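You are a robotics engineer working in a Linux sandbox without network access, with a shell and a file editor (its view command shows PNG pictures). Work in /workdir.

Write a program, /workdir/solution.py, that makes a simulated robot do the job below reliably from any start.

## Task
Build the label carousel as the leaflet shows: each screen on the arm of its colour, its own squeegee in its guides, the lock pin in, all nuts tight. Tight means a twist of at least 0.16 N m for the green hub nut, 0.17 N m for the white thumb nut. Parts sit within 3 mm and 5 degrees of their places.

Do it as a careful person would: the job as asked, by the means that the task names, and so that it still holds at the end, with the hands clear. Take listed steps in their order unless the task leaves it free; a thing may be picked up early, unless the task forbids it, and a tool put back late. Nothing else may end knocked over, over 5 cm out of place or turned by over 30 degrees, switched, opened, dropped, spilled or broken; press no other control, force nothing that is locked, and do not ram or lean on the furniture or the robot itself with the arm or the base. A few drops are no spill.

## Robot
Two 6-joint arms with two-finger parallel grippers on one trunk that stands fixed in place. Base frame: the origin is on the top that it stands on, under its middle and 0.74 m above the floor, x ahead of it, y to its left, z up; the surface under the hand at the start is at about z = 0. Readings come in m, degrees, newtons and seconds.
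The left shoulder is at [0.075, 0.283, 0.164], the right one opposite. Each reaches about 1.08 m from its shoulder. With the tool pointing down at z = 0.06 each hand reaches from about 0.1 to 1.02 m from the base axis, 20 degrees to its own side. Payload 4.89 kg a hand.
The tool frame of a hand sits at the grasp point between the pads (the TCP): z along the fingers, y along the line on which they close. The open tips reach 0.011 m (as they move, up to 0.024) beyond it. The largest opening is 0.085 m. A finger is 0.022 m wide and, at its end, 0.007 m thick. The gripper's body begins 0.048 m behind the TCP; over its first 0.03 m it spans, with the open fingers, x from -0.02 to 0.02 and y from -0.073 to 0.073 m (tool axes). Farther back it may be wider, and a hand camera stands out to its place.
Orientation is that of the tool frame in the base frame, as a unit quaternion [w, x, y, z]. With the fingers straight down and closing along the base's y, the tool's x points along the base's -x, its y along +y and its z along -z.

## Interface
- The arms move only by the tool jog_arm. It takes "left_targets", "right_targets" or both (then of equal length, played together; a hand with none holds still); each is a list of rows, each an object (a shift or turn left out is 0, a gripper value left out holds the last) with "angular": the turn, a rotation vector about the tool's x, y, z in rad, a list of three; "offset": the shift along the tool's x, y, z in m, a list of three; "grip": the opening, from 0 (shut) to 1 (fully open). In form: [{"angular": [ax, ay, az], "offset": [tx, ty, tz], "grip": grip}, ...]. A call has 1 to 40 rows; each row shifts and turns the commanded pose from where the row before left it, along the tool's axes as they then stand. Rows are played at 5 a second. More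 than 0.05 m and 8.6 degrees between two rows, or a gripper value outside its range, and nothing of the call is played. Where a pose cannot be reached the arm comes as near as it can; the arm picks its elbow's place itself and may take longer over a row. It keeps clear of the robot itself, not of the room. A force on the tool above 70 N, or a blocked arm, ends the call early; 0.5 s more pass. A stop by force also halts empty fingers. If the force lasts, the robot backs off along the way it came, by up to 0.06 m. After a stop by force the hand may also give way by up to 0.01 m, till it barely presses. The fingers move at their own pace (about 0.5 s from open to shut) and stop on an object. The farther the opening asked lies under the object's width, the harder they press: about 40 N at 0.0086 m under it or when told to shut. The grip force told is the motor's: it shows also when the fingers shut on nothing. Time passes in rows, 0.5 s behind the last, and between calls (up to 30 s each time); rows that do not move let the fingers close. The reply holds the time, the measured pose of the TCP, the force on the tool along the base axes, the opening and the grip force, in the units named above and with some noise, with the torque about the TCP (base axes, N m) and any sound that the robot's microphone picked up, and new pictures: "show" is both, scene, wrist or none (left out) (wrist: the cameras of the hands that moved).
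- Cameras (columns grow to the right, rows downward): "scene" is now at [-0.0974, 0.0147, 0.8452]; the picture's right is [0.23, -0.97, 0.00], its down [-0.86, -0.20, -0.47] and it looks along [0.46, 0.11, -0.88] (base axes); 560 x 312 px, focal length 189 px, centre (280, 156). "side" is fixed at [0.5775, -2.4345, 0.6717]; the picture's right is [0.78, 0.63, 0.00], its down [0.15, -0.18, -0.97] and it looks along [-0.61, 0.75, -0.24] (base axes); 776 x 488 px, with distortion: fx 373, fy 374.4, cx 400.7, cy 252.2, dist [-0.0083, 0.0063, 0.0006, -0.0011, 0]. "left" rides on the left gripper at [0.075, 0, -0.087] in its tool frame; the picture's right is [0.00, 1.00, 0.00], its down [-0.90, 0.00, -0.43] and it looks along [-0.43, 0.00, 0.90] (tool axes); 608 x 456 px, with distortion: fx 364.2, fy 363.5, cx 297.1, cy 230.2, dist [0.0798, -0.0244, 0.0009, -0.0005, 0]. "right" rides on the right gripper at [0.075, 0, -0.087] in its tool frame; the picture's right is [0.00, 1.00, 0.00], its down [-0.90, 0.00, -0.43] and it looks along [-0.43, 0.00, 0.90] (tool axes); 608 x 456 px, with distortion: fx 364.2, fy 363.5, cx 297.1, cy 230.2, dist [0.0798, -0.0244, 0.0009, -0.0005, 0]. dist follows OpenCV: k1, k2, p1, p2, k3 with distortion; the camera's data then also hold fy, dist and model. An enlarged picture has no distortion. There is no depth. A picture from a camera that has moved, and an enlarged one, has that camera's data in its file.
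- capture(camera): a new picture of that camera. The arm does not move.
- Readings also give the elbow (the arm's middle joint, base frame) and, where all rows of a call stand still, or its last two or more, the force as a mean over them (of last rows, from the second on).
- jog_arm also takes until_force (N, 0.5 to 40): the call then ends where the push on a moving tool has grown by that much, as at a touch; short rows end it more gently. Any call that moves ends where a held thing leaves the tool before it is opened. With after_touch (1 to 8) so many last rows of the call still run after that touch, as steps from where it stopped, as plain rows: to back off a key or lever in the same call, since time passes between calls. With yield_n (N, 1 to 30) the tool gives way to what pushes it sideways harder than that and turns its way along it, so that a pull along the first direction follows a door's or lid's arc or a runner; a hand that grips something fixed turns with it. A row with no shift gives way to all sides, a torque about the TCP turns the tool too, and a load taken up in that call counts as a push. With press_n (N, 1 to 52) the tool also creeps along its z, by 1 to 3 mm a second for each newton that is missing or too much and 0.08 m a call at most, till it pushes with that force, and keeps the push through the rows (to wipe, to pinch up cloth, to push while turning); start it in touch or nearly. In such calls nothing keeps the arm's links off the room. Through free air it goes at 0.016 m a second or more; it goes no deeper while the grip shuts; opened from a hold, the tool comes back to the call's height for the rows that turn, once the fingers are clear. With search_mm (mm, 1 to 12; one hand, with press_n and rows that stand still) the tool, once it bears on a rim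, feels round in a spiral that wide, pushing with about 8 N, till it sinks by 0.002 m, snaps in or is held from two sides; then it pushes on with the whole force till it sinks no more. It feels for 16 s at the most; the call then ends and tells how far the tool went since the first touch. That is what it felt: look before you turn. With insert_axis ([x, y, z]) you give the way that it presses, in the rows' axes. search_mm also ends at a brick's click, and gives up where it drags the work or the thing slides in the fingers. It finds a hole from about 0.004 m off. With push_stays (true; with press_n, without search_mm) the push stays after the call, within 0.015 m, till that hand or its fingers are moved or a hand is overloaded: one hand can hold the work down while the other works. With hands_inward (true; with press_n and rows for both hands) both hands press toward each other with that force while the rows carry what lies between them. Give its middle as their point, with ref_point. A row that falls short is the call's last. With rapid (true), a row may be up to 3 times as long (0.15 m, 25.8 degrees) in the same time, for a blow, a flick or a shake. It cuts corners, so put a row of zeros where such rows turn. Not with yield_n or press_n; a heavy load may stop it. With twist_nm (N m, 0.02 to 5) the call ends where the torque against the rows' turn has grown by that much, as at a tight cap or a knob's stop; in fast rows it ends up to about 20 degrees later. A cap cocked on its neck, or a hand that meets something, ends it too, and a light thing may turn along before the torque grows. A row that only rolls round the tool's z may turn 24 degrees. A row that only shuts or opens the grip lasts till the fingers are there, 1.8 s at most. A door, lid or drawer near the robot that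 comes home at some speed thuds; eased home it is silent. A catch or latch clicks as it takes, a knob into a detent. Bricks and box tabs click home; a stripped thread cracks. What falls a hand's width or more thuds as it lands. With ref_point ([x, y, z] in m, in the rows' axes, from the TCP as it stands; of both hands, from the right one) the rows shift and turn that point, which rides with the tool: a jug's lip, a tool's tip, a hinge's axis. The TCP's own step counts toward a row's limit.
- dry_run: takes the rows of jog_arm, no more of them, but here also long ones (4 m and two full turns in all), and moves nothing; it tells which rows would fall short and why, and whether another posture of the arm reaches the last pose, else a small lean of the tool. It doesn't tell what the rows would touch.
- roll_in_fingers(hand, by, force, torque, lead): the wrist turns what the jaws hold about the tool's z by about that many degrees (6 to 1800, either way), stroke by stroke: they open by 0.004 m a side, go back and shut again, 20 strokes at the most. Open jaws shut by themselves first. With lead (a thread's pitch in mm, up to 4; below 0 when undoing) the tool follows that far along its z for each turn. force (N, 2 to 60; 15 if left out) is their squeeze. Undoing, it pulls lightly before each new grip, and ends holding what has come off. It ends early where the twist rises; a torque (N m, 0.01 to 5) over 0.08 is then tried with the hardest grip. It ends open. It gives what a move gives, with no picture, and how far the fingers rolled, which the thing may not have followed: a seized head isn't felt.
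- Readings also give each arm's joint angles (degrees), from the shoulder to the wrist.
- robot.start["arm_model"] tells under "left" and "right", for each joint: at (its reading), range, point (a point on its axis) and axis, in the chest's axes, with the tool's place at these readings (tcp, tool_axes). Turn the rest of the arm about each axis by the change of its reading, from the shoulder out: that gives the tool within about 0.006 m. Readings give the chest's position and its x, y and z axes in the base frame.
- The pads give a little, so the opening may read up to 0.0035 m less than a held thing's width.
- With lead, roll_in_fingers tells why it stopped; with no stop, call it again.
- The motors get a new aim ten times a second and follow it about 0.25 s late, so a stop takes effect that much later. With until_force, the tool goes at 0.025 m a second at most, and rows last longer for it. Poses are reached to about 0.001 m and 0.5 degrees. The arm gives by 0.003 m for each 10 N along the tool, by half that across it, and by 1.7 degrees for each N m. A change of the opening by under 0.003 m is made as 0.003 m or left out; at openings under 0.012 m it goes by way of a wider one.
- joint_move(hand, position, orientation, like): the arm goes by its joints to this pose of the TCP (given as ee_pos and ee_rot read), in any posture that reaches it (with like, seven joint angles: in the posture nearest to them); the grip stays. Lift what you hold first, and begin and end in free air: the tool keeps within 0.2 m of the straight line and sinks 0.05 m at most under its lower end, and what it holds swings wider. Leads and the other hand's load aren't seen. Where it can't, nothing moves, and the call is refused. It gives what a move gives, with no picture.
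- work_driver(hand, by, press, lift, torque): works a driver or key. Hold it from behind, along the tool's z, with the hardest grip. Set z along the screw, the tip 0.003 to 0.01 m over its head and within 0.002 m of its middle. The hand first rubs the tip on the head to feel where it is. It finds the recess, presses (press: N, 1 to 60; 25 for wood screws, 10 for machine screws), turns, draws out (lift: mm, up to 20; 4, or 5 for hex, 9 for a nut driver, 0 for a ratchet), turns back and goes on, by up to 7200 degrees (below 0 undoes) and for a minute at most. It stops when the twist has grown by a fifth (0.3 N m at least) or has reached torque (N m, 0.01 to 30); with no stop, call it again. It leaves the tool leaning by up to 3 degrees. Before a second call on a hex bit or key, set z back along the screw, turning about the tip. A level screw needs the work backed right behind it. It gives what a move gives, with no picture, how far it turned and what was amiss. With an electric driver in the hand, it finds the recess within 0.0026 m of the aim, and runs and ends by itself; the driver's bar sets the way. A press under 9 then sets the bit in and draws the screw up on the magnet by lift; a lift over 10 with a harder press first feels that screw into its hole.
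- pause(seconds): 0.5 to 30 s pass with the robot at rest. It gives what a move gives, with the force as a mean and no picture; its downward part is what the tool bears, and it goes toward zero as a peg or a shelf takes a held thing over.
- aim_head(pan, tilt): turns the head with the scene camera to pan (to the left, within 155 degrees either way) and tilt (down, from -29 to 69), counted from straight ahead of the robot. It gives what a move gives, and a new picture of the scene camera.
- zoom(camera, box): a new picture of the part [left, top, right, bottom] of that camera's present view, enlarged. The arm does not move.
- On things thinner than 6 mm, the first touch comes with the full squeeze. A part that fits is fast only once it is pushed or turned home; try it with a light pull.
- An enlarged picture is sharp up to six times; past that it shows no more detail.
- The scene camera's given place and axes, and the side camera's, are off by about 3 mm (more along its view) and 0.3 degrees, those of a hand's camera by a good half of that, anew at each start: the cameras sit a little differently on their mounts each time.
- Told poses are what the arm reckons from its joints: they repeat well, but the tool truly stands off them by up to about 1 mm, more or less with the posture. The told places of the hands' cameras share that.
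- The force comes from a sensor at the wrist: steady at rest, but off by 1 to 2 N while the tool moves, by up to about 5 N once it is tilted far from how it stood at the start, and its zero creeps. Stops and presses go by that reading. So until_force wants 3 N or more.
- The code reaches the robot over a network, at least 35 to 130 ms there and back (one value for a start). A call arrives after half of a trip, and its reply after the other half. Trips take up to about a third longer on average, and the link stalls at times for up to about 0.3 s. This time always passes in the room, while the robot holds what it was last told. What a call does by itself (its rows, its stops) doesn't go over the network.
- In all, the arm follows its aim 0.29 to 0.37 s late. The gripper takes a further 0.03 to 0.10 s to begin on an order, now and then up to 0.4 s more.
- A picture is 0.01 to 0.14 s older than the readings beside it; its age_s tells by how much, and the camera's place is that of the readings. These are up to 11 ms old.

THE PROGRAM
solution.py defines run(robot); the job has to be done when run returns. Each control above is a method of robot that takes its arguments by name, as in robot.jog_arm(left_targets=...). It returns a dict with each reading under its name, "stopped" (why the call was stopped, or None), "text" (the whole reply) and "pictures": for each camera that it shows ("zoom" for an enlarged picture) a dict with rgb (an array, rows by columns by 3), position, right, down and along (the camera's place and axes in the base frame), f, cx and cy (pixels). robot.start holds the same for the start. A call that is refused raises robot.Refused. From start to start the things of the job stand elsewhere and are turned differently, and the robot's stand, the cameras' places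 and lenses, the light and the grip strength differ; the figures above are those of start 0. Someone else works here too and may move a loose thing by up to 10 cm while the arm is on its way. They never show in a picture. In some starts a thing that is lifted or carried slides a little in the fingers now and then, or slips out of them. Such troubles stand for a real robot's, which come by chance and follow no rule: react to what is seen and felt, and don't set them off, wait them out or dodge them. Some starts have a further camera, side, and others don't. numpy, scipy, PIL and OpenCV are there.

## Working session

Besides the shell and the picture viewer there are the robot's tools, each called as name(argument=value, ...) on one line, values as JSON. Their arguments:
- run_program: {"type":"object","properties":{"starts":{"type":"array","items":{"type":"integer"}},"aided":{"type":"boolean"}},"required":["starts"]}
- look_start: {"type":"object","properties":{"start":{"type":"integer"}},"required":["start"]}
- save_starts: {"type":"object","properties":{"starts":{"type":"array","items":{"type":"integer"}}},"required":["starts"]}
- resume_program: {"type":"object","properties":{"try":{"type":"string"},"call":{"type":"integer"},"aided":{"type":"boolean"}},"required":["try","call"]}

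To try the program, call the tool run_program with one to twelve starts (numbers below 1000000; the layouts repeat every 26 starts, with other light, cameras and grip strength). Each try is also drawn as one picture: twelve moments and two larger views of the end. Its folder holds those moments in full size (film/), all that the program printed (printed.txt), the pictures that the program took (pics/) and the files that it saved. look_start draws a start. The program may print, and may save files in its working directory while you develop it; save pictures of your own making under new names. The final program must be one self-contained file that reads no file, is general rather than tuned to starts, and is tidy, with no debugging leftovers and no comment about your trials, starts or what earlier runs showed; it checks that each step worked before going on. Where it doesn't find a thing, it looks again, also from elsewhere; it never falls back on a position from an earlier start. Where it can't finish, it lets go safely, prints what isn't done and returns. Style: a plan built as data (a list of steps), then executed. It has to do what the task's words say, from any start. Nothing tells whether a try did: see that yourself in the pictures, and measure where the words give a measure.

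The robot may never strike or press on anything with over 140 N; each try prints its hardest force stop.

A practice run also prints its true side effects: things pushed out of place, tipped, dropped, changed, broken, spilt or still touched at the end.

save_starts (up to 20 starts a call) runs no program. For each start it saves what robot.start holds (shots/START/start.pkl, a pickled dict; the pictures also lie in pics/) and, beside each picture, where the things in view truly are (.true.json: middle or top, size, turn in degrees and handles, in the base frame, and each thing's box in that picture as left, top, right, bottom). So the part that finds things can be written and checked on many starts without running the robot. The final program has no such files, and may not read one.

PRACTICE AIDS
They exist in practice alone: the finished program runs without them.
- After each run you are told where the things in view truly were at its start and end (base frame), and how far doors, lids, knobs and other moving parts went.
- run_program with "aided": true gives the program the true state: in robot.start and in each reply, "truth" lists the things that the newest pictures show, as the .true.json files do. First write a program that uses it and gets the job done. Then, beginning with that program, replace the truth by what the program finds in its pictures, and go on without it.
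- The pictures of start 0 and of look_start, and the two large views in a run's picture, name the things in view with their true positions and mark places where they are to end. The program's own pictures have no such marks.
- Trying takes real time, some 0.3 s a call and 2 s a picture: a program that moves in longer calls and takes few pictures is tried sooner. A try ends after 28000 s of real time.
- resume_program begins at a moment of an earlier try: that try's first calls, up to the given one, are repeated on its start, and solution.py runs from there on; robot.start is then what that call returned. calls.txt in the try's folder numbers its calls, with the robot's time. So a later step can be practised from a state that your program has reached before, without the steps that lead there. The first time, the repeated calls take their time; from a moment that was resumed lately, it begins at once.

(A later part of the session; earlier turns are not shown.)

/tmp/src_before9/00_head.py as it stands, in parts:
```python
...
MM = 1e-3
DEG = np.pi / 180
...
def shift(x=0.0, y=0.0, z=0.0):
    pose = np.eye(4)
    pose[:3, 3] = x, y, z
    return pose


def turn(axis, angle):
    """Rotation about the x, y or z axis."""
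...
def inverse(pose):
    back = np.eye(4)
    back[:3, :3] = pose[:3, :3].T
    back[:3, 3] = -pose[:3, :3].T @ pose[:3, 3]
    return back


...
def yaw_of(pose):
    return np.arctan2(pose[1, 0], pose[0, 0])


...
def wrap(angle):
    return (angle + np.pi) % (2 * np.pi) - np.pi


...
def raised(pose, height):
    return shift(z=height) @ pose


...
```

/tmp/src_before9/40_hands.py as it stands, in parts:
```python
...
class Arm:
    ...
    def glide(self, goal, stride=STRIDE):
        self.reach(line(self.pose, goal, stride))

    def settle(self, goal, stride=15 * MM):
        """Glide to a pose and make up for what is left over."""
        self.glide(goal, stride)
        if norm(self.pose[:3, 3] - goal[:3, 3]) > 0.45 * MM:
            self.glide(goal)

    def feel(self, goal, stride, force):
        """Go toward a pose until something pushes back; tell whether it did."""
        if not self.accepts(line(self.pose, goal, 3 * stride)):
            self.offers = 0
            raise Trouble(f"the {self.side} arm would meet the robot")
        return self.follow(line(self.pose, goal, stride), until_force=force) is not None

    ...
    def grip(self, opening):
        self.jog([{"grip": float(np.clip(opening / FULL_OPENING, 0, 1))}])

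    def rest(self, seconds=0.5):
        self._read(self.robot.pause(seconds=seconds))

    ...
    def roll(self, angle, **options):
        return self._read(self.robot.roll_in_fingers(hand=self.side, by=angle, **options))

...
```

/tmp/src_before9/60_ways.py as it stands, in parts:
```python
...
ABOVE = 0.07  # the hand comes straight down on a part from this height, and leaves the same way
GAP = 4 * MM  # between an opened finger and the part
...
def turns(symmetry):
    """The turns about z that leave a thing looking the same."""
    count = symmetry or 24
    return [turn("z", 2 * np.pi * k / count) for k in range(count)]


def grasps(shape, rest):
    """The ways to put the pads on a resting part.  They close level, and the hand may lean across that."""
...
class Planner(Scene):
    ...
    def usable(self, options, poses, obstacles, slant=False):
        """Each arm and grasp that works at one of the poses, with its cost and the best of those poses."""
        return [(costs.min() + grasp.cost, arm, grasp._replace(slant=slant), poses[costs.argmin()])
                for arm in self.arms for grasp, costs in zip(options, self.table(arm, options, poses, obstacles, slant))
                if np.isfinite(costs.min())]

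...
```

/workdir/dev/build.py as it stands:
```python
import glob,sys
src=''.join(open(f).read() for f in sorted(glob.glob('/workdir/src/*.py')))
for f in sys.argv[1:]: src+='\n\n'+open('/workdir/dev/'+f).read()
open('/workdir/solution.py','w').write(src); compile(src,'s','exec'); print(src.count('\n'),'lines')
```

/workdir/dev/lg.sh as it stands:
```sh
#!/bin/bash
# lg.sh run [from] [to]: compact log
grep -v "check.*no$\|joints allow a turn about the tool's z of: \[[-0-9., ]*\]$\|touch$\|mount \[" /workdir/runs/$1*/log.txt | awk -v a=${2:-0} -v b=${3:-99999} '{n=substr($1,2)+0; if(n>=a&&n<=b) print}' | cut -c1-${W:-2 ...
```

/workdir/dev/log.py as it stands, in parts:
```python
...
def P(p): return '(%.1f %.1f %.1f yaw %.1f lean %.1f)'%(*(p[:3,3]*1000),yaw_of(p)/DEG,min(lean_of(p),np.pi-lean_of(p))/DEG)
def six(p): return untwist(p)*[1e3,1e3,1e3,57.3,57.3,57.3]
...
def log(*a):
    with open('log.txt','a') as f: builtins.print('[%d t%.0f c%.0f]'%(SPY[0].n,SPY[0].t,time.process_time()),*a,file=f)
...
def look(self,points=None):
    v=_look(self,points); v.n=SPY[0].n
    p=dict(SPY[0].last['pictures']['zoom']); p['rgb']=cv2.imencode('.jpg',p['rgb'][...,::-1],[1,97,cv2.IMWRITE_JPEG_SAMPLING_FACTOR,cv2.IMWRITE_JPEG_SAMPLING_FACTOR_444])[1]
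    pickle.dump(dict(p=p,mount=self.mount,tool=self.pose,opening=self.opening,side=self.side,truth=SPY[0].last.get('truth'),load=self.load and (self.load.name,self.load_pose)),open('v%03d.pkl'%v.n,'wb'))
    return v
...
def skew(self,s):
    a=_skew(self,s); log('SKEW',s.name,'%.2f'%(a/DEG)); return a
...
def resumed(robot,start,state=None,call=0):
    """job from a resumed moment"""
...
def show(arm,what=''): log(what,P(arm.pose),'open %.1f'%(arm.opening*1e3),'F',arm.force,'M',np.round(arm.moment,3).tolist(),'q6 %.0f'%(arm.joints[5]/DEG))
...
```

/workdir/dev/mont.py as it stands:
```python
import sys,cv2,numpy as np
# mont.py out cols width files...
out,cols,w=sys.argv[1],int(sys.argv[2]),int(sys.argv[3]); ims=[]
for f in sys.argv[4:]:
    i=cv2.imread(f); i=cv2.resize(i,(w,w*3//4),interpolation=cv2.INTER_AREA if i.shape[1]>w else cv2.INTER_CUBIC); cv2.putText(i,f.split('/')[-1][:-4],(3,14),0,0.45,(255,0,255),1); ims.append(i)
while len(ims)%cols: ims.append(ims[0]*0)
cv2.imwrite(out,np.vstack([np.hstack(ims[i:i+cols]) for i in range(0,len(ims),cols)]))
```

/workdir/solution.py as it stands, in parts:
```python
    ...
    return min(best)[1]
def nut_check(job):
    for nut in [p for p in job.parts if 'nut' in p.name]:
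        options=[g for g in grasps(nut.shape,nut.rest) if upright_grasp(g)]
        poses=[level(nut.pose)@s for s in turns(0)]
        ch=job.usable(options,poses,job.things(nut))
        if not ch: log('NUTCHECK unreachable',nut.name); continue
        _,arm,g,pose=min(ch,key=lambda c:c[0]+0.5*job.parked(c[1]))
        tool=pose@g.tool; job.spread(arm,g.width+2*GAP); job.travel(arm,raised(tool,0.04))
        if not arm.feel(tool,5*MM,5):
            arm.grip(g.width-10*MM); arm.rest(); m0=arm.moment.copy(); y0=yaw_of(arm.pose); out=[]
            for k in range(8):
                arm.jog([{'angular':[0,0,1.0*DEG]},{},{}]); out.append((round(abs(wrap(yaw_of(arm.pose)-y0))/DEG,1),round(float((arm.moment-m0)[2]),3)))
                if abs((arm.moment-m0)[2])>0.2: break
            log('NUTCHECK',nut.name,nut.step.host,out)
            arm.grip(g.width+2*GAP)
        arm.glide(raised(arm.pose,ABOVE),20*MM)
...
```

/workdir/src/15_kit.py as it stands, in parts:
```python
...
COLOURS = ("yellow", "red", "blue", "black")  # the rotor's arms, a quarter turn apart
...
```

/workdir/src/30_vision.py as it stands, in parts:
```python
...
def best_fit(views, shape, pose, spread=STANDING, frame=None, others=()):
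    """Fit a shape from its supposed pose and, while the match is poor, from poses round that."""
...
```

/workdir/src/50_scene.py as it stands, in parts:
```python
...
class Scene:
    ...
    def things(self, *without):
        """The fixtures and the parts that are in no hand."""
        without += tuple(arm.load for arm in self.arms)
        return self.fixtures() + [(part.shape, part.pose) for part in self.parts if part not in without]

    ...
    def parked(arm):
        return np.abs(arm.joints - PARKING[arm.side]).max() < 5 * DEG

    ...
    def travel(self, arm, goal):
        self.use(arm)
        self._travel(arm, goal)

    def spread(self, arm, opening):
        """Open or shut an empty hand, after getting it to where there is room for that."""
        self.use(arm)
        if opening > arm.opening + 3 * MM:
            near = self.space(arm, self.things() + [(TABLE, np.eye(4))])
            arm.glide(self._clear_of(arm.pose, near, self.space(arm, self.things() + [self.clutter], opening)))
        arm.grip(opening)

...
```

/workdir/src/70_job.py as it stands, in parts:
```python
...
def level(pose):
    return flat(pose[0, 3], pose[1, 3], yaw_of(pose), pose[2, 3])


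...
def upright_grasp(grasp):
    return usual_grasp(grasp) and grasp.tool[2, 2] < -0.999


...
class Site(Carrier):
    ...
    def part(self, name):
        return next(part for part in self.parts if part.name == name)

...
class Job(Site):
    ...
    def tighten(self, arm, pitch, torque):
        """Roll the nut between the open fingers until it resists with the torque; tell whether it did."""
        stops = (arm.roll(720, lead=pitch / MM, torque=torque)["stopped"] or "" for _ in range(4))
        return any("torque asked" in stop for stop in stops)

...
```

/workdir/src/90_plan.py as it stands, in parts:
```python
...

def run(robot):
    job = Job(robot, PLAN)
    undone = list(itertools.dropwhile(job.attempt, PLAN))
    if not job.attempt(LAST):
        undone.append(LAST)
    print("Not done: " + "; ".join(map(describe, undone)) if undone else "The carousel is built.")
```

```bash
cd /workdir && W=230 dev/lg.sh 025_start97 312 326; echo ...;  W=230 dev/lg.sh 025_start97 400 445; grep -c . runs/025_start97/log.txt; grep "black screen" runs/025_start97/log.txt | grep check | sed -n 1,30p | cut -c1-150
```

```text
[315 t537 c46]      > roll_in_fingers {'hand': 'left', 'by': 720, 'lead': 1.25, 'torque': 0.24} fingers rolled: 170.0 | strokes: 4 | stopped: the twist at the wrist rose to the torque asked for
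[317 t539 c46]   placed hub nut score 0.92 n 157 (410.6 574.9 83.1 yaw 171.1 lean 0.3) target (410.8 575.7 82.5 yaw 171.1 lean 0.0)
[317 t539 c46] STATE 8
[317 t539 c48] WAY yellow screen left cost 1.16 pick (524.9 439.0 29.2 yaw 180.0 lean 0.0) place (222.8 761.9 29.2 yaw -90.0 lean 0.0)
[319 t542 c48]      > dry_run {} every row is in reach
[321 t546 c51]   check yellow screen (524.9 265.5 -0.0 yaw 90.0 lean 0.0) score 0.76 n 348 col 1.40 OK
[323 t550 c51]      > dry_run {} every row is in reach
[325 t554 c51] PRINT slide on yellow screen (rotor): the yellow screen is not free to be taken
[326 t554 c52]      > dry_run {} every row is in reach
...
[401 t664 c66]   placed blue screen score 0.90 n 290 (410.6 575.5 66.4 yaw -9.7 lean 3.4) target (411.0 574.9 62.0 yaw -9.6 lean 0.0)
[401 t664 c66] STATE 11
[401 t664 c67] WAY black screen left cost 2.02 pick (300.5 342.9 31.6 yaw -170.7 lean 30.1) place (161.5 699.3 31.5 yaw -120.0 lean 30.0)
[403 t667 c68]      > dry_run {} every row is in reach
[405 t671 c68]   check black screen (402.7 397.9 0.1 yaw -170.7 lean 0.0) score 0.89 n 442 col 0.30 OK
[407 t673 c68]      > dry_run {} every row is in reach
[413 t681 c68]      > dry_run {} every row is in reach
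[414 t684 c68]      > jog_arm {} stopped in row 9 (left hand): the held thing left the tool; the commanded pose is now the measured one
[414 t684 c68] PRINT slide on black screen (rotor): the left arm did not get where it was sent (stopped in row 9 (left hand): the held thing left the tool; the commanded pose is now the measured one)
[414 t684 c68] PRINT slide on black screen (rotor): the black screen is not in the fingers
[415 t684 c69]      > dry_run {} every row is in reach
[419 t690 c74]   check black screen (244.5 611.5 0.1 yaw 161.3 lean 0.0) score 0.56 n 317 col 0.34 OK
[419 t690 c76] WAY black screen left cost 1.88 pick (81.2 670.1 31.4 yaw -108.7 lean 15.0) place (62.6 725.5 31.2 yaw -90.0 lean 15.0)
[421 t698 c76]      > dry_run {} every row is in reach
[423 t702 c79] PRINT slide on black screen (rotor): the black screen is not where it was
[424 t702 c81]      > dry_run {} every row is in reach
[428 t711 c86]   check black screen (246.2 610.7 0.2 yaw 160.2 lean 0.0) score 0.60 n 341 col 0.27 OK
[428 t711 c87] WAY black screen left cost 2.42 pick (84.0 672.4 31.5 yaw -109.8 lean 15.0) place (30.4 690.8 31.2 yaw -60.0 lean 15.0)
[430 t719 c87]      > dry_run {} every row is in reach
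[432 t722 c91] PRINT slide on black screen (rotor): the black screen is not where it was
[433 t722 c92]      > dry_run {} every row is in reach
[437 t732 c97]   check black screen (245.0 610.8 -0.0 yaw 160.0 lean 0.1) score 0.57 n 318 col 0.25 OK
[437 t732 c98] WAY black screen left cost 2.56 pick (83.1 672.9 31.3 yaw -110.0 lean 15.0) place (94.6 791.7 31.2 yaw 180.0 lean 15.0)
[439 t739 c99]      > dry_run {} every row is in reach
[441 t743 c102] PRINT slide on black screen (rotor): the black screen is not where it was
[442 t743 c103]      > dry_run {} every row is in reach
396
[49 t83 c12]   check black screen (402.7 397.8 0.0 yaw -170.7 lean 0.1) score 0.86 n 490 col 0.28 OK
[405 t671 c68]   check black screen (402.7 397.9 0.1 yaw -170.7 lean 0.0) score 0.89 n 442 col 0.30 OK
[419 t690 c74]   check black screen (244.5 611.5 0.1 yaw 161.3 lean 0.0) score 0.56 n 317 col 0.34 OK
[423 t702 c79]   check black screen (245.7 610.8 0.2 yaw 160.3 lean 0.1) score 0.49 n 245 col 0.34 no
[428 t711 c86]   check black screen (246.2 610.7 0.2 yaw 160.2 lean 0.0) score 0.60 n 341 col 0.27 OK
[432 t722 c91]   check black screen (247.5 610.5 0.2 yaw 160.5 lean 0.1) score 0.51 n 262 col 0.43 no
[437 t732 c97]   check black screen (245.0 610.8 -0.0 yaw 160.0 lean 0.1) score 0.57 n 318 col 0.25 OK
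[441 t743 c102]   check black screen (247.4 610.7 0.1 yaw 160.6 lean 0.1) score 0.53 n 267 col 0.32 no
[446 t752 c108]   check black screen (244.6 611.7 0.1 yaw 161.1 lean 0.0) score 0.54 n 295 col 0.30 no
[451 t768 c111]   check black screen (469.9 142.8 0.2 yaw 90.2 lean 0.0) score 0.56 n 111 col inf no
[455 t775 c116]   check black screen (245.5 611.1 -0.0 yaw 160.9 lean 0.0) score 0.51 n 267 col 0.26 no
[456 t775 c119]   check black screen (2.4 696.0 0.1 yaw -19.4 lean 0.0) score 0.33 n 172 col 0.90 no
[460 t792 c122]   check black screen (356.5 276.9 -0.1 yaw 78.6 lean 0.0) score 0.88 n 29 col inf no
[461 t792 c124]   check black screen (675.2 499.1 0.0 yaw 170.8 lean 0.0) score 0.37 n 75 col 1.13 no
[471 t815 c132]   check black screen (241.9 611.5 0.1 yaw 160.3 lean 0.1) score 0.54 n 276 col 0.47 no
[472 t815 c135]   check black screen (0.4 697.1 0.2 yaw -19.4 lean 0.0) score 0.44 n 252 col 0.92 no
[480 t837 c141]   check black screen (247.0 611.1 -0.2 yaw 161.2 lean 0.1) score 0.55 n 289 col 0.26 no
[481 t837 c144]   check black screen (5.9 697.2 0.1 yaw -19.7 lean 0.1) score 0.44 n 226 col 0.87 no
[482 t837 c147]   check black screen (570.1 386.3 0.0 yaw 163.5 lean 0.0) score 0.53 n 25 col 0.96 no
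[486 t852 c150]   check black screen (496.5 361.9 -0.0 yaw 163.7 lean 0.0) score 0.26 n 40 col 0.73 no
[487 t852 c153]   check black screen (684.2 488.4 -0.0 yaw 169.0 lean 0.0) score 0.36 n 75 col 1.21 no
[491 t866 c156]   check black screen (524.2 437.9 0.0 yaw 167.9 lean 0.0) score 0.55 n 75 col inf no
[495 t874 c160]   check black screen (637.5 535.8 0.0 yaw 169.1 lean 0.0) score 0.36 n 94 col 1.00 no
[496 t874 c163]   check black screen (203.5 487.3 -0.0 yaw -7.8 lean 0.0) score 0.31 n 75 col 0.91 no
[497 t874 c166]   check black screen (496.4 440.8 -0.1 yaw 79.0 lean 0.0) score 0.32 n 81 col 0.91 no
[498 t874 c169]   check black screen (456.5 449.5 0.1 yaw 171.2 lean 0.1) score 0.35 n 72 col 0.73 no
[502 t890 c173]   check black screen (241.5 610.4 0.0 yaw 156.5 lean 0.1) score 0.54 n 153 col 0.29 no
[515 t918 c179]   check black screen (518.8 413.2 0.0 yaw -89.3 lean 0.0) score 0.33 n 106 col 1.64 no
[520 t933 c184]   check black screen (244.7 612.6 0.1 yaw 163.4 lean 0.1) score 0.47 n 272 col 0.55 no
[521 t933 c188]   check black screen (-114.6 850.1 -0.3 yaw 0.2 lean 0.2) score 0.37 n 192 col 1.41 no
```

View /workdir/runs/025_start97/film.png

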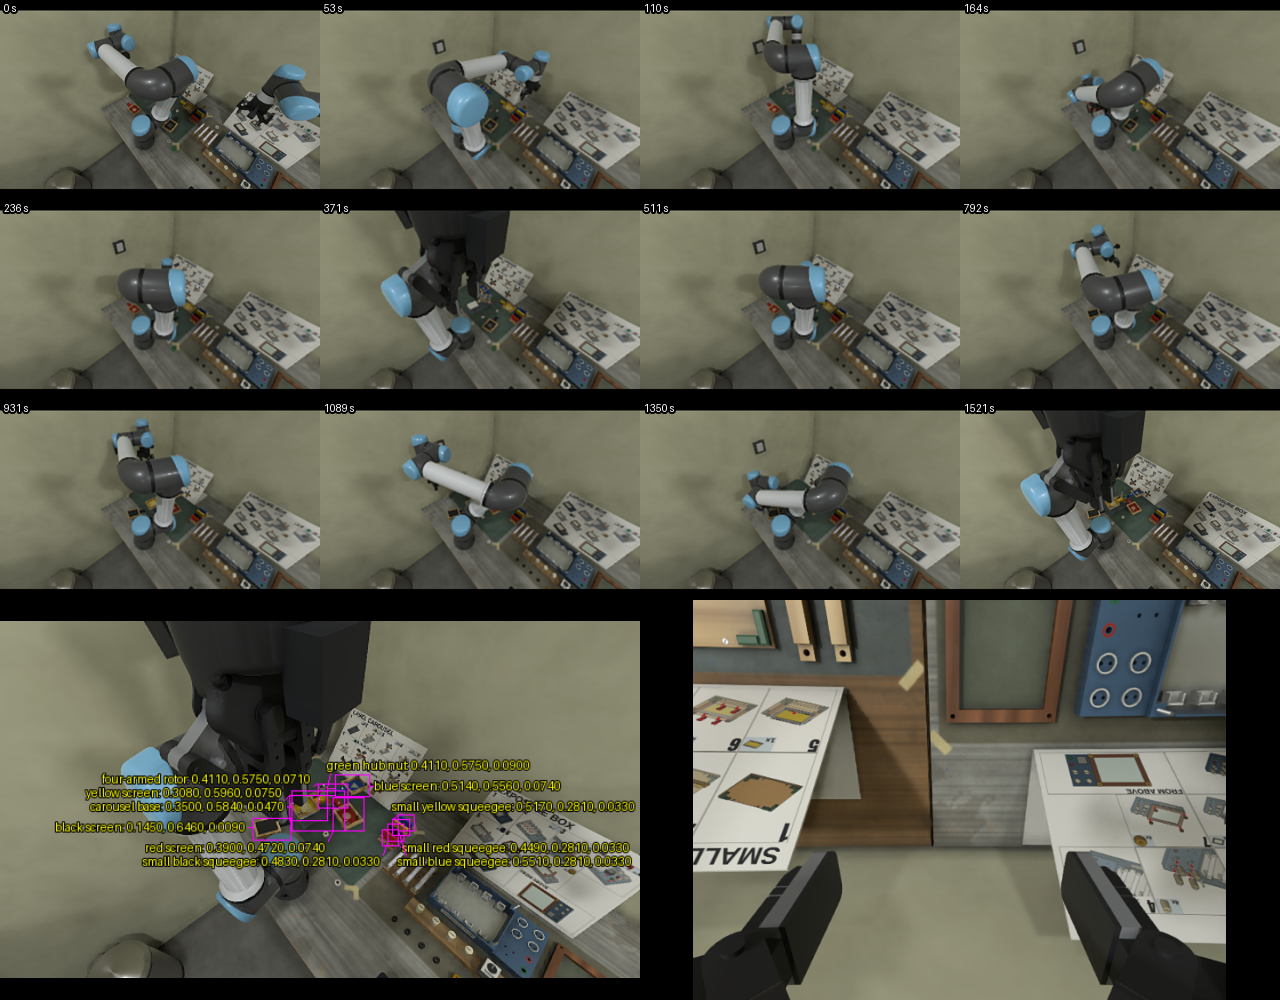

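```bash
cd /workdir && ls runs/025_start97 | grep -E "o(321|419|423|432|441)" ; python dev/mont.py /tmp/m.png 2 640 runs/025_start97/o419_black* runs/025_start97/o423_black* runs/025_start97/o432_black* runs/025_start97/o321_yel*
```

```text
o321_yellow_screen.jpg
o419_black_screen.jpg
o423_black_screen.jpg
o432_black_screen.jpg
o441_black_screen.jpg
```

View /tmp/m.png

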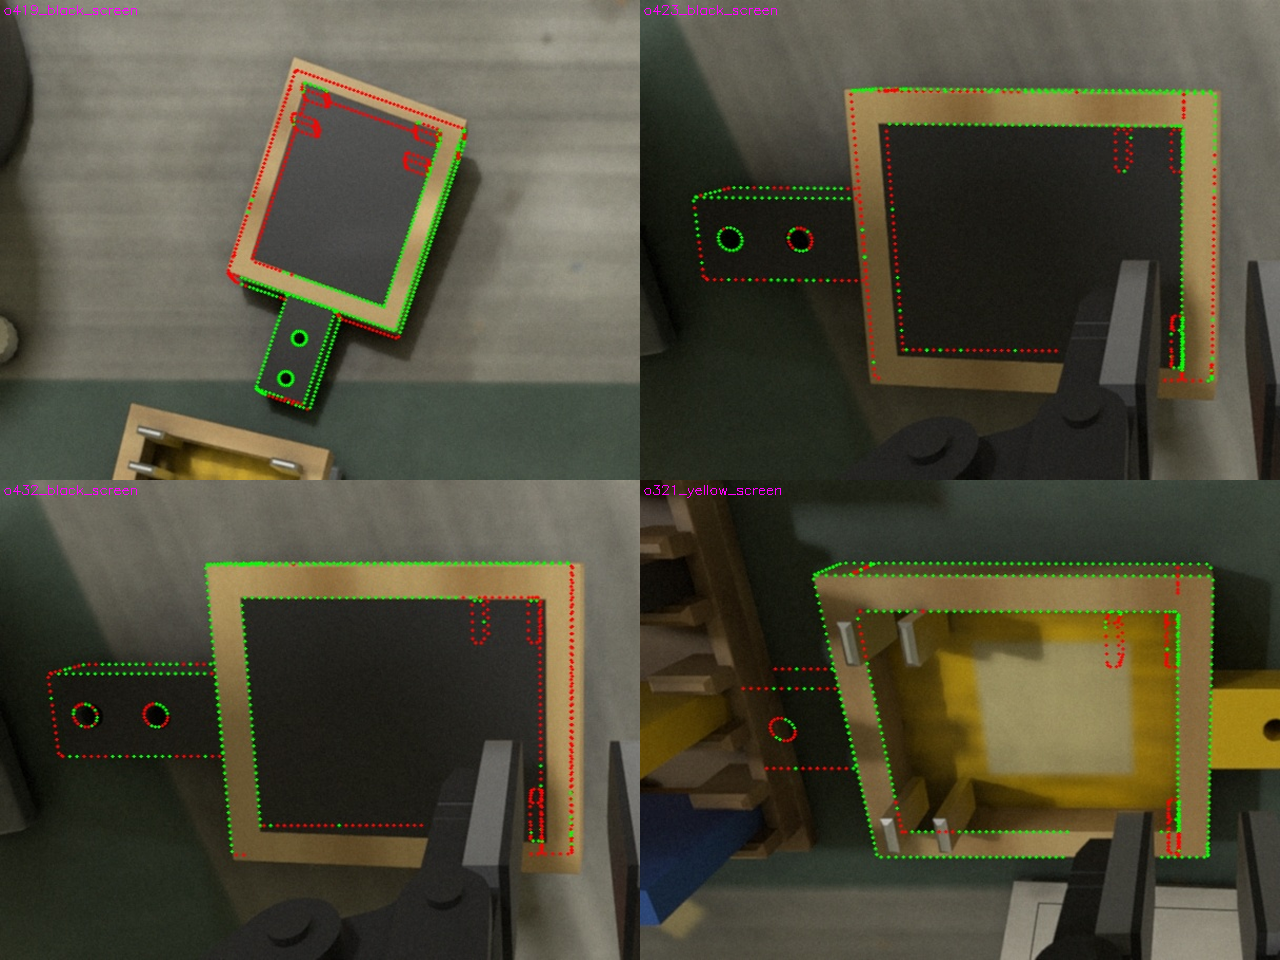

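```bash
cd /workdir && cp -r src /tmp/src_before10 && cp dev/x.py dev/x025.py && python - <<'EOF'
s=open('/workdir/dev/x.py').read()
a=s.index('def nut_check'); b=s.index('def run(robot)')
nc=s[a:b].replace("round(abs(wrap(yaw_of(arm.pose)-y0))/DEG,1)","round(float(abs(wrap(yaw_of(arm.pose)-y0))/DEG),1)").replace("range(8)","range(14)").replace("1.0*DEG]","(1.0 if k<5 else 4.0)*DEG]")
open('/workdir/dev/nc.py','w').write(s[:a]+nc)
EOF
cat > dev/x.py <<'EOF'
def run(robot):
    robot,job=resumed(robot,72,'025_start72/state_20.pkl',774)
    nut_check(job)
    for c in COLOURS: job.skew(job.part(c+' screen'))
EOF
python dev/build.py log.py nc.py x.py; sed -n 770,778p runs/025_start72/calls.txt | cut -c1-150
```

```text
2241 lines
770 1478.2 s dry_run
771 1481.3 s jog_arm
772 1482.4 s jog_arm
773 1484.3 s jog_arm
774 1484.3 s zoom
775 1484.5 s dry_run
776 1492.4 s jog_arm
777 1492.4 s zoom
778 1496.6 s dry_run
```

resume_program(try="025_start72", call=774)

```text
start 72: the program ran to its end; ended at 1632 s after 98 calls; force stops 0; side effects: none; picture: runs/026_start72/film.png
truly, at the start (base frame, m): carousel base middle [0.326, 0.376, 0.047], turned -89.0 degrees; white platen middle [0.357, 0.149, 0.006], turned -173.0 degrees; brass bearing ring middle [0.656, 0.067, 0.004], turned -17.0 degrees; four-armed rotor middle [0.396, 0.595, 0.017], turned -92.0 degrees; white collar middle [0.456, 0.229, 0.004], turned -173.0 degrees; yellow screen middle [0.539, 0.343, 0.014], turned 0.0 degrees; small yellow squeegee middle [0.517, 0.081, 0.033], turned -90.0 degrees; red screen middle [0.2, 0.551, 0.014], turned -44.0 degrees; small red squeegee middle [0.449, 0.081, 0.033], turned -90.0 degrees; blue screen middle [0.532, 0.51, 0.014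], turned 176.0 degrees; small blue squeegee middle [0.551, 0.081, 0.033], turned -90.0 degrees; black screen middle [0.232, 0.225, 0.014], turned -13.0 degrees; small black squeegee middle [0.483, 0.081, 0.033], turned -90.0 degrees; orange lock pin middle [0.564, 0.191, 0.007], turned 70.0 degrees; exposure tube middle [0.415, 0.01, 0.02], turned -90.0 degrees; exposure tube middle [0.415, -0.028, 0.02], turned -90.0 degrees
truly, at the end (base frame, m): carousel base middle [0.326, 0.376, 0.047], turned -89.0 degrees; white platen middle [0.259, 0.375, 0.052], turned -89.0 degrees; four-armed rotor middle [0.387, 0.377, 0.071], turned -91.0 degrees; white collar middle [0.387, 0.377, 0.078], turned -144.0 degrees; yellow screen middle [0.283, 0.378, 0.076], turned -91.0 degrees; small yellow squeegee middle [0.228, 0.379, 0.091], turned -91.0 degrees; red screen middle [0.384, 0.273, 0.076], turned -3.0 degrees; small red squeegee middle [0.381, 0.218, 0.091], turned 177.0 degrees; blue screen middle [0.491, 0.374, 0.076], turned 88.0 degrees; small blue squeegee middle [0.547, 0.371, 0.091], turned -92.0 degrees; black screen middle [0.39, 0.481, 0.076], turned 178.0 degrees; small black squeegee middle [0.393, 0.536, 0.091], turned -2.0 degrees; orange lock pin middle [0.362, 0.352, 0.061], turned -131.0 degrees; green hub nut middle [0.387, 0.377, 0.09], turned -74.0 degrees; white thumb nut middle [0.388, 0.437, 0.085], turned -20.0 degrees; white thumb nut middle [0.386, 0.317, 0.085], turned 96.0 degrees
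```

```bash
cd /workdir; grep -E "NUTCHECK|SKEW" runs/026_start72/log.txt | cut -c1-330
```

```text
[782 t1496 c1] NUTCHECK hub nut rotor [(0.3, 0.25)]
[799 t1519 c1] NUTCHECK thumb nut blue screen [(0.6, 0.1), (1.5, 0.06), (2.8, 0.07), (3.7, 0.03), (4.5, 0.04), (8.6, -0.02), (12.9, 0.08), (16.4, 0.29)]
[815 t1540 c1] NUTCHECK thumb nut yellow screen [(0.7, 0.04), (1.7, 0.01), (2.7, 0.02), (3.7, 0.0), (4.8, -0.05), (8.8, 0.08), (12.3, 0.3)]
[835 t1567 c1] NUTCHECK thumb nut black screen [(0.6, 0.2), (1.8, 0.16), (3.1, 0.15), (3.6, 0.16), (4.9, 0.15), (8.8, 0.11), (13.0, 0.02), (17.0, -0.05), (21.3, -0.11), (24.7, 0.09), (28.4, 0.29)]
[852 t1590 c2] NUTCHECK thumb nut red screen [(0.6, 0.08), (1.5, 0.07), (2.6, 0.07), (3.6, 0.0), (4.4, 0.04), (8.6, -0.08), (12.6, 0.16), (16.3, 0.28)]
[860 t1606 c6] SKEW yellow screen 0.49
[866 t1620 c13] SKEW red screen -2.24
[869 t1628 c15] SKEW blue screen -1.65
[872 t1632 c18] SKEW black screen -1.16
```

```bash
cd /workdir; grep -E "SKEW|nudge|PUSH|push" runs/02[23]_start*/log.txt | cut -c1-220 | head -20; cat > dev/x.py <<'EOF'
def run(robot):
    robot,job=resumed(robot,72,'025_start72/state_20.pkl',774)
    s=job.part('red screen'); job.skew(s); log('abs',P(s.pose))
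    walls=[g for g in grasps(s.shape,s.rest) if abs(g.tool[1,3])>0.035 and abs(g.tool[1,1])>0.9]
    ch=job.usable(walls,[raised(s.pose,2*MM)@shift(0.012)],job.things(s))
    _,arm,g,pose=min(ch,key=lambda c:c[0]+0.3*job.parked(c[1]))
    job.spread(arm,g.width+2*GAP); job.travel(arm,raised(pose@g.tool,0.045)); arm.feel(pose@g.tool,5*MM,5); arm.rest(); f0=arm.force.copy()
    nut=next(p for p in job.parts if p.name=='thumb nut' and p.step.host=='red screen')
    def see(tag):
        v=arm.look(); f=best_fit([v],s.shape,s.pose,others=job.things(s)); log(tag,'F',(arm.force-f0)@pose[:3,:3],'screen',six(inverse(s.pose@shift(0.05))@f.pose@shift(0.05)),'%.2f'%f.score,'open %.1f'%(arm.opening*1e3),'tool',six(inverse(pose@g.tool)@arm.pose))
    see('start')
    for d in (5,6,7,8,9,10,12):
        arm.feel(pose@shift(y=d*MM)@g.tool,MM,15); arm.rest(1); see('push %d'%d)
        if d in (7,9,12): arm.glide(pose@shift(y=(d-4)*MM)@g.tool); arm.rest(1); see('  back')
    arm.glide(raised(arm.pose,ABOVE),20*MM)
    for c in COLOURS: job.skew(job.part(c+' screen')); log('abs',P(job.part(c+' screen').pose))
EOF
python dev/build.py log.py nc.py x.py
```

```text
2253 lines
```

resume_program(try="025_start72", call=774)

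```text
start 72: the program ran to its end; ended at 1596 s after 69 calls; force stops 0; side effects: none; picture: runs/027_start72/film.png
truly, at the start (base frame, m): carousel base middle [0.326, 0.376, 0.047], turned -89.0 degrees; white platen middle [0.357, 0.149, 0.006], turned -173.0 degrees; brass bearing ring middle [0.656, 0.067, 0.004], turned -17.0 degrees; four-armed rotor middle [0.396, 0.595, 0.017], turned -92.0 degrees; white collar middle [0.456, 0.229, 0.004], turned -173.0 degrees; yellow screen middle [0.539, 0.343, 0.014], turned 0.0 degrees; small yellow squeegee middle [0.517, 0.081, 0.033], turned -90.0 degrees; red screen middle [0.2, 0.551, 0.014], turned -44.0 degrees; small red squeegee middle [0.449, 0.081, 0.033], turned -90.0 degrees; blue screen middle [0.532, 0.51, 0.014], turned 176.0 degrees; small blue squeegee middle [0.551, 0.081, 0.033], turned -90.0 degrees; black screen middle [0.232, 0.225, 0.014], turned -13.0 degrees; small black squeegee middle [0.483, 0.081, 0.033], turned -90.0 degrees; orange lock pin middle [0.564, 0.191, 0.007], turned 70.0 degrees; exposure tube middle [0.415, 0.01, 0.02], turned -90.0 degrees; exposure tube middle [0.415, -0.028, 0.02], turned -90.0 degrees
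truly, at the end (base frame, m): carousel base middle [0.326, 0.376, 0.047], turned -89.0 degrees; white platen middle [0.259, 0.375, 0.052], turned -89.0 degrees; four-armed rotor middle [0.387, 0.378, 0.071], turned -87.0 degrees; yellow screen middle [0.283, 0.371, 0.076], turned -86.0 degrees; small yellow squeegee middle [0.227, 0.367, 0.091], turned -86.0 degrees; red screen middle [0.391, 0.274, 0.076], turned 1.0 degrees; small red squeegee middle [0.393, 0.218, 0.091], turned -179.0 degrees; blue screen middle [0.491, 0.382, 0.076], turned 92.0 degrees; small blue squeegee middle [0.546, 0.383, 0.091], turned -88.0 degrees; black screen middle [0.382, 0.482, 0.076], turned -178.0 degrees; small black squeegee middle [0.38, 0.537, 0.091], turned 2.0 degrees; orange lock pin middle [0.362, 0.351, 0.061], turned -131.0 degrees; green hub nut middle [0.387, 0.377, 0.09], turned -73.0 degrees; white thumb nut middle [0.383, 0.438, 0.085], turned -14.0 degrees; white thumb nut middle [0.39, 0.318, 0.085], turned 102.0 degrees; white thumb nut middle [0.447, 0.381, 0.085], turned 117.0 degrees
truly, parts that move: light switch rocker turns from -7 (shut) to 7 (open) degrees: 7 at the start, 7 to 7 on the way, 7 at the end
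```

```bash
cd /workdir; W=230 dev/lg.sh 027_start72 | grep -v "dry_run\|check"
```

```text
[780 t1500 c6] SKEW red screen -2.18
[780 t1500 c6] abs (389.2 377.1 60.8 yaw -92.4 lean 0.4)
[787 t1512 c6] start F [0. 0. 0.] screen [-0.73  0.16 -0.    0.01  0.13 -0.01] 0.90 open 17.2 tool [ 0.22  0.83  0.09  0.2  -0.29  0.08]
[791 t1516 c7] push 5 F [ 0.6  -0.07 -0.1 ] screen [-0.72  0.06 -0.06 -0.    0.14 -0.05] 0.92 open 17.2 tool [ 0.16  4.14  0.09 -0.28  0.05 -0.  ]
[795 t1519 c7] push 6 F [ 0.49  0.12 -0.6 ] screen [-0.65  1.31 -0.07  0.03  0.14  1.02] 0.85 open 17.2 tool [-0.04  6.35  0.29  0.06  0.37  0.08]
[799 t1522 c7] push 7 F [ 0.59  0.23 -0.4 ] screen [-0.58  1.17 -0.13  0.03  0.14  1.02] 0.86 open 17.2 tool [ 0.16  6.34  0.29  0.2  -0.29 -0.  ]
[802 t1525 c7]   back F [ 0.38  0.42 -0.6 ] screen [-0.97  0.94 -0.01  0.01  0.14  1.05] 0.92 open 17.2 tool [ 0.22  3.34 -0.91 -0.28  0.05 -0.  ]
[806 t1529 c7] push 8 F [ 0.1 -0.2 -0.9] screen [-0.85  1.65 -0.18  0.05  0.12  1.84] 0.86 open 17.2 tool [-0.57  8.07  0.09  0.46  0.11  0.08]
[810 t1533 c8] push 9 F [ 0.03 -0.7  -0.5 ] screen [-0.79  1.88 -0.08  0.04  0.12  2.38] 0.84 open 17.2 tool [ 0.16  8.84  0.39 -0.28  0.05 -0.  ]
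[813 t1536 c8]   back F [ 0.39  0.22 -0.1 ] screen [-0.88  2.15 -0.04 -0.    0.14  2.29] 0.90 open 17.2 tool [-0.27  5.76  0.29  0.12 -0.36 -0.  ]
[817 t1540 c8] push 10 F [ 0.22 -0.49 -0.1 ] screen [-1.21  1.95 -0.06  0.05  0.08  2.74] 0.84 open 17.2 tool [ 0.58  9.33 -0.21  0.06  0.37 -0.  ]
[821 t1544 c9] push 12 F [-0.01 -2.2  -0.7 ] screen [-1.56  2.69 -0.27  0.07  0.11  3.72] 0.84 open 17.6 tool [ 0.47 11.53 -0.01 -0.2  -0.03  0.08]
[824 t1548 c10]   back F [-0.31  0.09 -0.7 ] screen [-1.42  2.7  -0.05  0.02  0.13  3.51] 0.85 open 17.2 tool [-0.75  8.58  0.1  -0.2  -0.03  0.08]
[828 t1554 c15] SKEW yellow screen 0.34
[828 t1554 c15] abs (386.9 378.8 62.1 yaw -176.4 lean 0.1)
[834 t1570 c23] SKEW red screen -2.27
[834 t1570 c23] abs (388.7 377.8 60.9 yaw -88.9 lean 0.4)
[837 t1578 c28] SKEW blue screen -1.57
[837 t1578 c28] abs (386.1 379.8 61.1 yaw 1.8 lean 0.4)
[843 t1596 c39] SKEW black screen -1.18
[843 t1596 c39] abs (386.1 377.4 61.6 yaw 92.1 lean 0.3)
```

```bash
cd /workdir && for r in 72 65 44; do echo == $r; grep -E "placed .*screen|host .*screen|host rotor" runs/025_start$r/log.txt | sed -E 's/change.*//; s/score [0-9.]+ n [0-9]+//' | tail -16 | cut -c1-150; done; sed -i 's/for d in (5,6,7,8,9,10,12)/for d in (12,13,14,15,16,17,18)/; s/if d in (7,9,12)/if d in (14,16,18)/' dev/x.py; python dev/build.py log.py nc.py x.py
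```

```text
== 72
[362 t623 c79]   host rotor  (386.7 377.6 54.6 yaw -178.9 lean 1.3) 
[372 t634 c79]   placed yellow screen  (387.2 377.6 63.4 yaw -178.6 lean 2.0) target (386.7 377.6 62.0 yaw -178.9 lean 0.0)
[387 t654 c81]   host rotor  (387.6 377.7 54.1 yaw -179.7 lean 1.2) 
[396 t664 c81]   placed red screen  (387.7 378.1 67.2 yaw -89.5 lean 4.9) target (387.6 377.6 62.0 yaw -89.7 lean 0.0)
[412 t685 c82]   host rotor  (386.9 378.2 54.2 yaw -178.7 lean 1.2) 
[418 t694 c83]   placed blue screen  (387.0 377.7 66.2 yaw 1.6 lean 3.7) target (386.9 378.2 62.0 yaw 1.3 lean 0.0)
[435 t728 c85]   host rotor  (387.3 377.9 54.1 yaw -178.6 lean 1.1) 
[441 t736 c85]   placed black screen  (387.7 377.6 65.6 yaw 91.6 lean 2.8) target (387.3 377.8 62.0 yaw 91.4 lean 0.0)
[457 t760 c86]   host yellow screen  (387.4 378.1 64.9 yaw -178.6 lean 2.6) 
[511 t913 c87]   host red screen  (388.5 378.2 66.8 yaw -91.3 lean 4.0) 
[582 t1090 c90]   host blue screen  (386.5 378.5 65.6 yaw 0.0 lean 3.1) 
[655 t1250 c92]   host black screen  (387.0 376.8 66.1 yaw 89.4 lean 3.3) 
[706 t1390 c93]   host yellow screen  (387.7 377.4 62.1 yaw -179.9 lean 0.0) 
[727 t1419 c93]   host red screen  (389.5 378.2 60.7 yaw -92.6 lean 0.4) 
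[747 t1446 c95]   host blue screen  (386.6 378.7 61.0 yaw -1.8 lean 0.4) 
[767 t1474 c97]   host black screen  (386.4 376.2 61.5 yaw 88.6 lean 0.3) 
== 65
[318 t527 c67]   host rotor  (197.9 217.6 54.6 yaw -9.5 lean 1.3) 
[325 t536 c68]   placed yellow screen  (197.9 217.3 62.3 yaw -9.4 lean 1.4) target (197.9 217.7 62.0 yaw -9.5 lean 0.0)
[343 t562 c69]   host rotor  (197.3 217.5 54.2 yaw -10.4 lean 1.3) 
[350 t571 c69]   placed red screen  (197.8 217.3 66.5 yaw 79.6 lean 4.4) target (197.4 217.5 62.0 yaw 79.6 lean 0.0)
[366 t595 c70]   host rotor  (197.5 218.0 54.1 yaw -10.6 lean 1.4) 
[373 t605 c71]   placed blue screen  (197.4 218.5 66.2 yaw 169.4 lean 3.3) target (197.6 218.0 62.0 yaw 169.4 lean 0.0)
[389 t625 c72]   host rotor  (197.3 218.0 54.2 yaw -10.8 lean 1.3) 
[395 t633 c72]   placed black screen  (197.5 218.5 66.0 yaw -100.8 lean 2.6) target (197.3 218.0 62.0 yaw -100.8 lean 0.0)
[411 t655 c74]   host yellow screen  (197.4 216.8 64.5 yaw -9.2 lean 2.3) 
[461 t788 c75]   host red screen  (198.1 217.2 65.7 yaw 79.9 lean 3.1) 
[513 t913 c77]   host blue screen  (198.7 219.3 65.9 yaw 172.6 lean 3.0) 
[564 t1042 c78]   host black screen  (196.7 218.3 65.8 yaw -98.2 lean 3.0) 
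[613 t1163 c78]   host yellow screen  (196.4 216.8 62.3 yaw -7.6 lean 0.2) 
[634 t1191 c79]   host red screen  (198.8 217.1 61.0 yaw 82.4 lean 0.4) 
[655 t1221 c80]   host blue screen  (198.1 218.3 61.8 yaw 172.4 lean 0.1) 
[678 t1251 c81]   host black screen  (197.6 218.1 61.4 yaw -98.3 lean 0.2) 
== 44
[342 t592 c51]   placed yellow screen  (368.2 574.3 63.1 yaw -177.7 lean 1.8) target (368.4 574.6 62.0 yaw -177.5 lean 0.0)
[358 t615 c53]   host rotor  (368.5 575.4 53.9 yaw -177.7 lean 0.9) 
[365 t625 c53]   placed red screen  (368.1 575.0 66.1 yaw -87.6 lean 4.3) target (368.5 575.4 62.0 yaw -87.7 lean 0.0)
[381 t646 c54]   host rotor  (367.8 575.2 54.2 yaw -177.6 lean 1.1) 
[388 t655 c55]   placed blue screen  (367.4 575.9 66.6 yaw 2.5 lean 3.8) target (367.8 575.1 62.0 yaw 2.4 lean 0.0)
[426 t712 c58]   host rotor  (366.9 575.5 54.0 yaw -176.7 lean 1.0) 
[433 t721 c60]   placed black screen  (367.5 575.4 65.3 yaw 92.9 lean 3.0) target (366.8 575.5 62.0 yaw 93.3 lean 0.0)
[449 t746 c61]   host yellow screen  (367.5 574.6 64.9 yaw -177.6 lean 2.5) 
[501 t876 c62]   host red screen  (368.8 575.5 65.5 yaw -88.4 lean 2.9) 
[585 t1066 c69]   host blue screen  (367.3 576.6 66.4 yaw 0.0 lean 3.5) 
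[659 t1241 c72]   host black screen  (368.5 574.6 66.1 yaw 92.4 lean 3.3) 
[711 t1374 c73]   host yellow screen  (368.1 574.6 61.4 yaw -176.7 lean 0.1) 
[734 t1405 c74]   host red screen  (369.6 575.4 61.3 yaw -88.5 lean 0.4) 
[754 t1432 c75]   host blue screen  (367.8 575.6 61.1 yaw 2.3 lean 0.4) 
[775 t1461 c75]   host black screen  (366.3 574.5 61.1 yaw 92.0 lean 0.5) 
[840 t1738 c85]   host rotor  (368.1 573.8 54.2 yaw -177.5 lean 0.5) 
2253 lines
```

resume_program(try="025_start72", call=774)

```text
start 72: the program ran to its end; ended at 1586 s after 63 calls; force stops 0; side effects: none; picture: runs/028_start72/film.png
truly, at the start (base frame, m): carousel base middle [0.326, 0.376, 0.047], turned -89.0 degrees; white platen middle [0.357, 0.149, 0.006], turned -173.0 degrees; brass bearing ring middle [0.656, 0.067, 0.004], turned -17.0 degrees; four-armed rotor middle [0.396, 0.595, 0.017], turned -92.0 degrees; white collar middle [0.456, 0.229, 0.004], turned -173.0 degrees; yellow screen middle [0.539, 0.343, 0.014], turned 0.0 degrees; small yellow squeegee middle [0.517, 0.081, 0.033], turned -90.0 degrees; red screen middle [0.2, 0.551, 0.014], turned -44.0 degrees; small red squeegee middle [0.449, 0.081, 0.033], turned -90.0 degrees; blue screen middle [0.532, 0.51, 0.014], turned 176.0 degrees; small blue squeegee middle [0.551, 0.081, 0.033], turned -90.0 degrees; black screen middle [0.232, 0.225, 0.014], turned -13.0 degrees; small black squeegee middle [0.483, 0.081, 0.033], turned -90.0 degrees; orange lock pin middle [0.564, 0.191, 0.007], turned 70.0 degrees; exposure tube middle [0.415, 0.01, 0.02], turned -90.0 degrees; exposure tube middle [0.415, -0.028, 0.02], turned -90.0 degrees
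truly, at the end (base frame, m): carousel base middle [0.326, 0.376, 0.047], turned -89.0 degrees; white platen middle [0.259, 0.375, 0.052], turned -89.0 degrees; four-armed rotor middle [0.387, 0.378, 0.071], turned -89.0 degrees; yellow screen middle [0.283, 0.375, 0.076], turned -89.0 degrees; red screen middle [0.387, 0.274, 0.076], turned -1.0 degrees; small red squeegee middle [0.387, 0.218, 0.091], turned 179.0 degrees; blue screen middle [0.491, 0.378, 0.076], turned 90.0 degrees; small blue squeegee middle [0.547, 0.378, 0.091], turned -90.0 degrees; black screen middle [0.386, 0.482, 0.076], turned -180.0 degrees; small black squeegee middle [0.386, 0.538, 0.091], turned 0.0 degrees; orange lock pin middle [0.362, 0.351, 0.061], turned -131.0 degrees; green hub nut middle [0.387, 0.377, 0.09], turned -73.0 degrees; white thumb nut middle [0.386, 0.438, 0.085], turned -16.0 degrees; white thumb nut middle [0.388, 0.318, 0.085], turned 100.0 degrees; white thumb nut middle [0.447, 0.379, 0.085], turned 114.0 degrees; white thumb nut middle [0.327, 0.377, 0.085], turned -105.0 degrees
truly, parts that move: light switch rocker turns from -7 (shut) to 7 (open) degrees: 7 at the start, 7 to 7 on the way, 7 at the end
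```

```bash
cd /workdir; W=230 dev/lg.sh 028_start72 | grep -v "dry_run\|check"
```

```text
[780 t1500 c6] SKEW red screen -2.24
[780 t1500 c6] abs (389.2 377.0 60.8 yaw -92.4 lean 0.4)
[787 t1512 c6] start F [0. 0. 0.] screen [-0.74  0.06 -0.06 -0.    0.13 -0.02] 0.91 open 17.2 tool [ 0.35  0.29  0.38 -0.03 -0.2  -0.01]
[791 t1517 c7] push 12 F [-0.79 -2.84 -1.19] screen [-1.44  2.55 -0.04  0.06  0.1   3.76] 0.84 open 17.6 tool [ 0.73 11.58  0.37  0.21 -0.29 -0.01]
[795 t1521 c8] push 13 F [-0.91 -4.74 -1.29] screen [-1.45  2.78 -0.25  0.1   0.1   4.  ] 0.83 open 18.0 tool [-0.43 12.43  0.18  0.05  0.04 -0.01]
[799 t1525 c11] push 14 F [ 0.93 -5.76 -1.81] screen [-1.41  3.41 -0.35  0.09  0.11  4.19] 0.79 open 18.0 tool [ 0.1  13.21  0.58  0.05 -0.12 -0.01]
[802 t1531 c12]   back F [ 0.53 -0.88 -0.8 ] screen [-1.45  2.67 -0.11  0.04  0.11  3.87] 0.85 open 17.6 tool [-0.08 11.42 -0.52 -0.27  0.05 -0.  ]
[806 t1535 c14] push 15 F [-0.35 -6.22 -1.5 ] screen [-1.47  3.59 -0.35  0.08  0.09  4.14] 0.72 open 18.0 tool [ 0.22 13.51  0.57  0.46  0.11  0.32]
[810 t1541 c16] push 16 F [-1.11 -4.95 -1.89] screen [-0.85 -4.68 -0.23  0.1   0.04  5.68] 0.57 open 18.0 tool [ 0.11 15.91 -0.43  0.13  0.12 -0.33]
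[813 t1546 c19]   back F [ 0.48 -1.98 -0.5 ] screen [-0.69 -5.03 -0.33  0.08  0.05  4.88] 0.55 open 17.6 tool [-0.38 13.83 -0.42 -0.43  0.05  0.16]
[817 t1552 c21] push 17 F [ 0.57 -4.28 -1.71] screen [-0.97 -4.35 -0.38  0.1   0.07  5.73] 0.56 open 18.0 tool [ 0.12 16.11  0.07  0.29 -0.21 -0.01]
[821 t1557 c23] push 18 F [-0.65 -6.23 -1.3 ] screen [-0.75 -3.94 -0.34  0.14  0.05  6.26] 0.54 open 18.0 tool [ 0.26 16.81  0.67  0.38  0.19 -0.17]
[824 t1562 c25]   back F [ 0.56 -3.88 -0.81] screen [-0.74 -4.59 -0.3   0.09  0.06  5.79] 0.57 open 18.0 tool [-0.4  15.74 -0.22 -0.52 -0.19  0.32]
[828 t1570 c29] SKEW yellow screen 0.34
[828 t1570 c29] abs (386.9 378.8 62.2 yaw -178.6 lean 0.1)
[831 t1576 c33] SKEW red screen -1.99
[831 t1576 c33] abs (388.1 378.7 60.9 yaw -90.9 lean 0.4)
[834 t1582 c34] SKEW blue screen -1.67
[834 t1582 c34] abs (386.3 380.2 61.1 yaw -0.5 lean 0.4)
[837 t1586 c37] SKEW black screen -1.21
[837 t1586 c37] abs (385.6 378.3 61.6 yaw 89.9 lean 0.3)
```

```bash
cd /workdir; cat > dev/x.py <<'EOF'
def over_nut(job,nut):
    options=[g for g in grasps(nut.shape,nut.rest) if upright_grasp(g)]
    ch=job.usable(options,[level(nut.pose)@s for s in turns(0)],job.things(nut))
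    _,arm,g,pose=min(ch,key=lambda c:c[0]+0.5*job.parked(c[1]))
    job.spread(arm,g.width+2*GAP); job.travel(arm,raised(pose@g.tool,0.06))
    f=best_fit([arm.look(nut.outline)],nut.shape,pose,others=job.things(nut)); log('nut',P(f.pose),f.score); nut.pose=f.pose
    arm.feel(level(f.pose)@g.tool,5*MM,5); arm.settle(level(f.pose)@g.tool); return arm,g
def run(robot):
    robot,job=resumed(robot,72,'025_start72/state_20.pkl',774)
    for c in ('red','blue'):
        s=job.part(c+' screen'); nut=next(p for p in job.parts if p.name=='thumb nut' and p.step.host==s.name)
        arm,g=over_nut(job,nut); arm.roll(-40,torque=0.5); arm.roll(200,lead=1,torque=0.07); arm.glide(raised(arm.pose,ABOVE),20*MM)
        a=job.skew(s)
        walls=[g for g in grasps(s.shape,s.rest) if abs(g.tool[1,3])>0.035 and abs(g.tool[1,1])>0.9]
        ch=job.usable(walls,[raised(s.pose,2*MM)@shift(-0.01)],job.things(s))
        _,arm,g,pose=min(ch,key=lambda c:c[0]+0.3*job.parked(c[1])); t=inverse(s.pose)@pose@g.tool
        job.spread(arm,g.width+2*GAP); job.travel(arm,raised(pose@g.tool,0.045))
        f=best_fit([arm.look(s.outline)],s.shape,s.pose,others=job.things(s)); s.pose=f.pose
        arm.feel(s.pose@t,5*MM,5); arm.settle(s.pose@t); arm.grip(g.width-6*MM); arm.rest(); show(arm,'gripped')
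        arm.glide(s.pose@shift(0.05)@turn('z',-a)@shift(-0.05)@t,MM); arm.rest(); show(arm,'turned')
        arm.grip(g.width+2*GAP); arm.glide(raised(arm.pose,ABOVE),20*MM)
        job.skew(s)
        arm,g=over_nut(job,nut); job.tighten(arm,MM,0.25); arm.glide(raised(arm.pose,ABOVE),20*MM)
        job.skew(s)
EOF
python dev/build.py log.py nc.py x.py
```

```text
2261 lines
```

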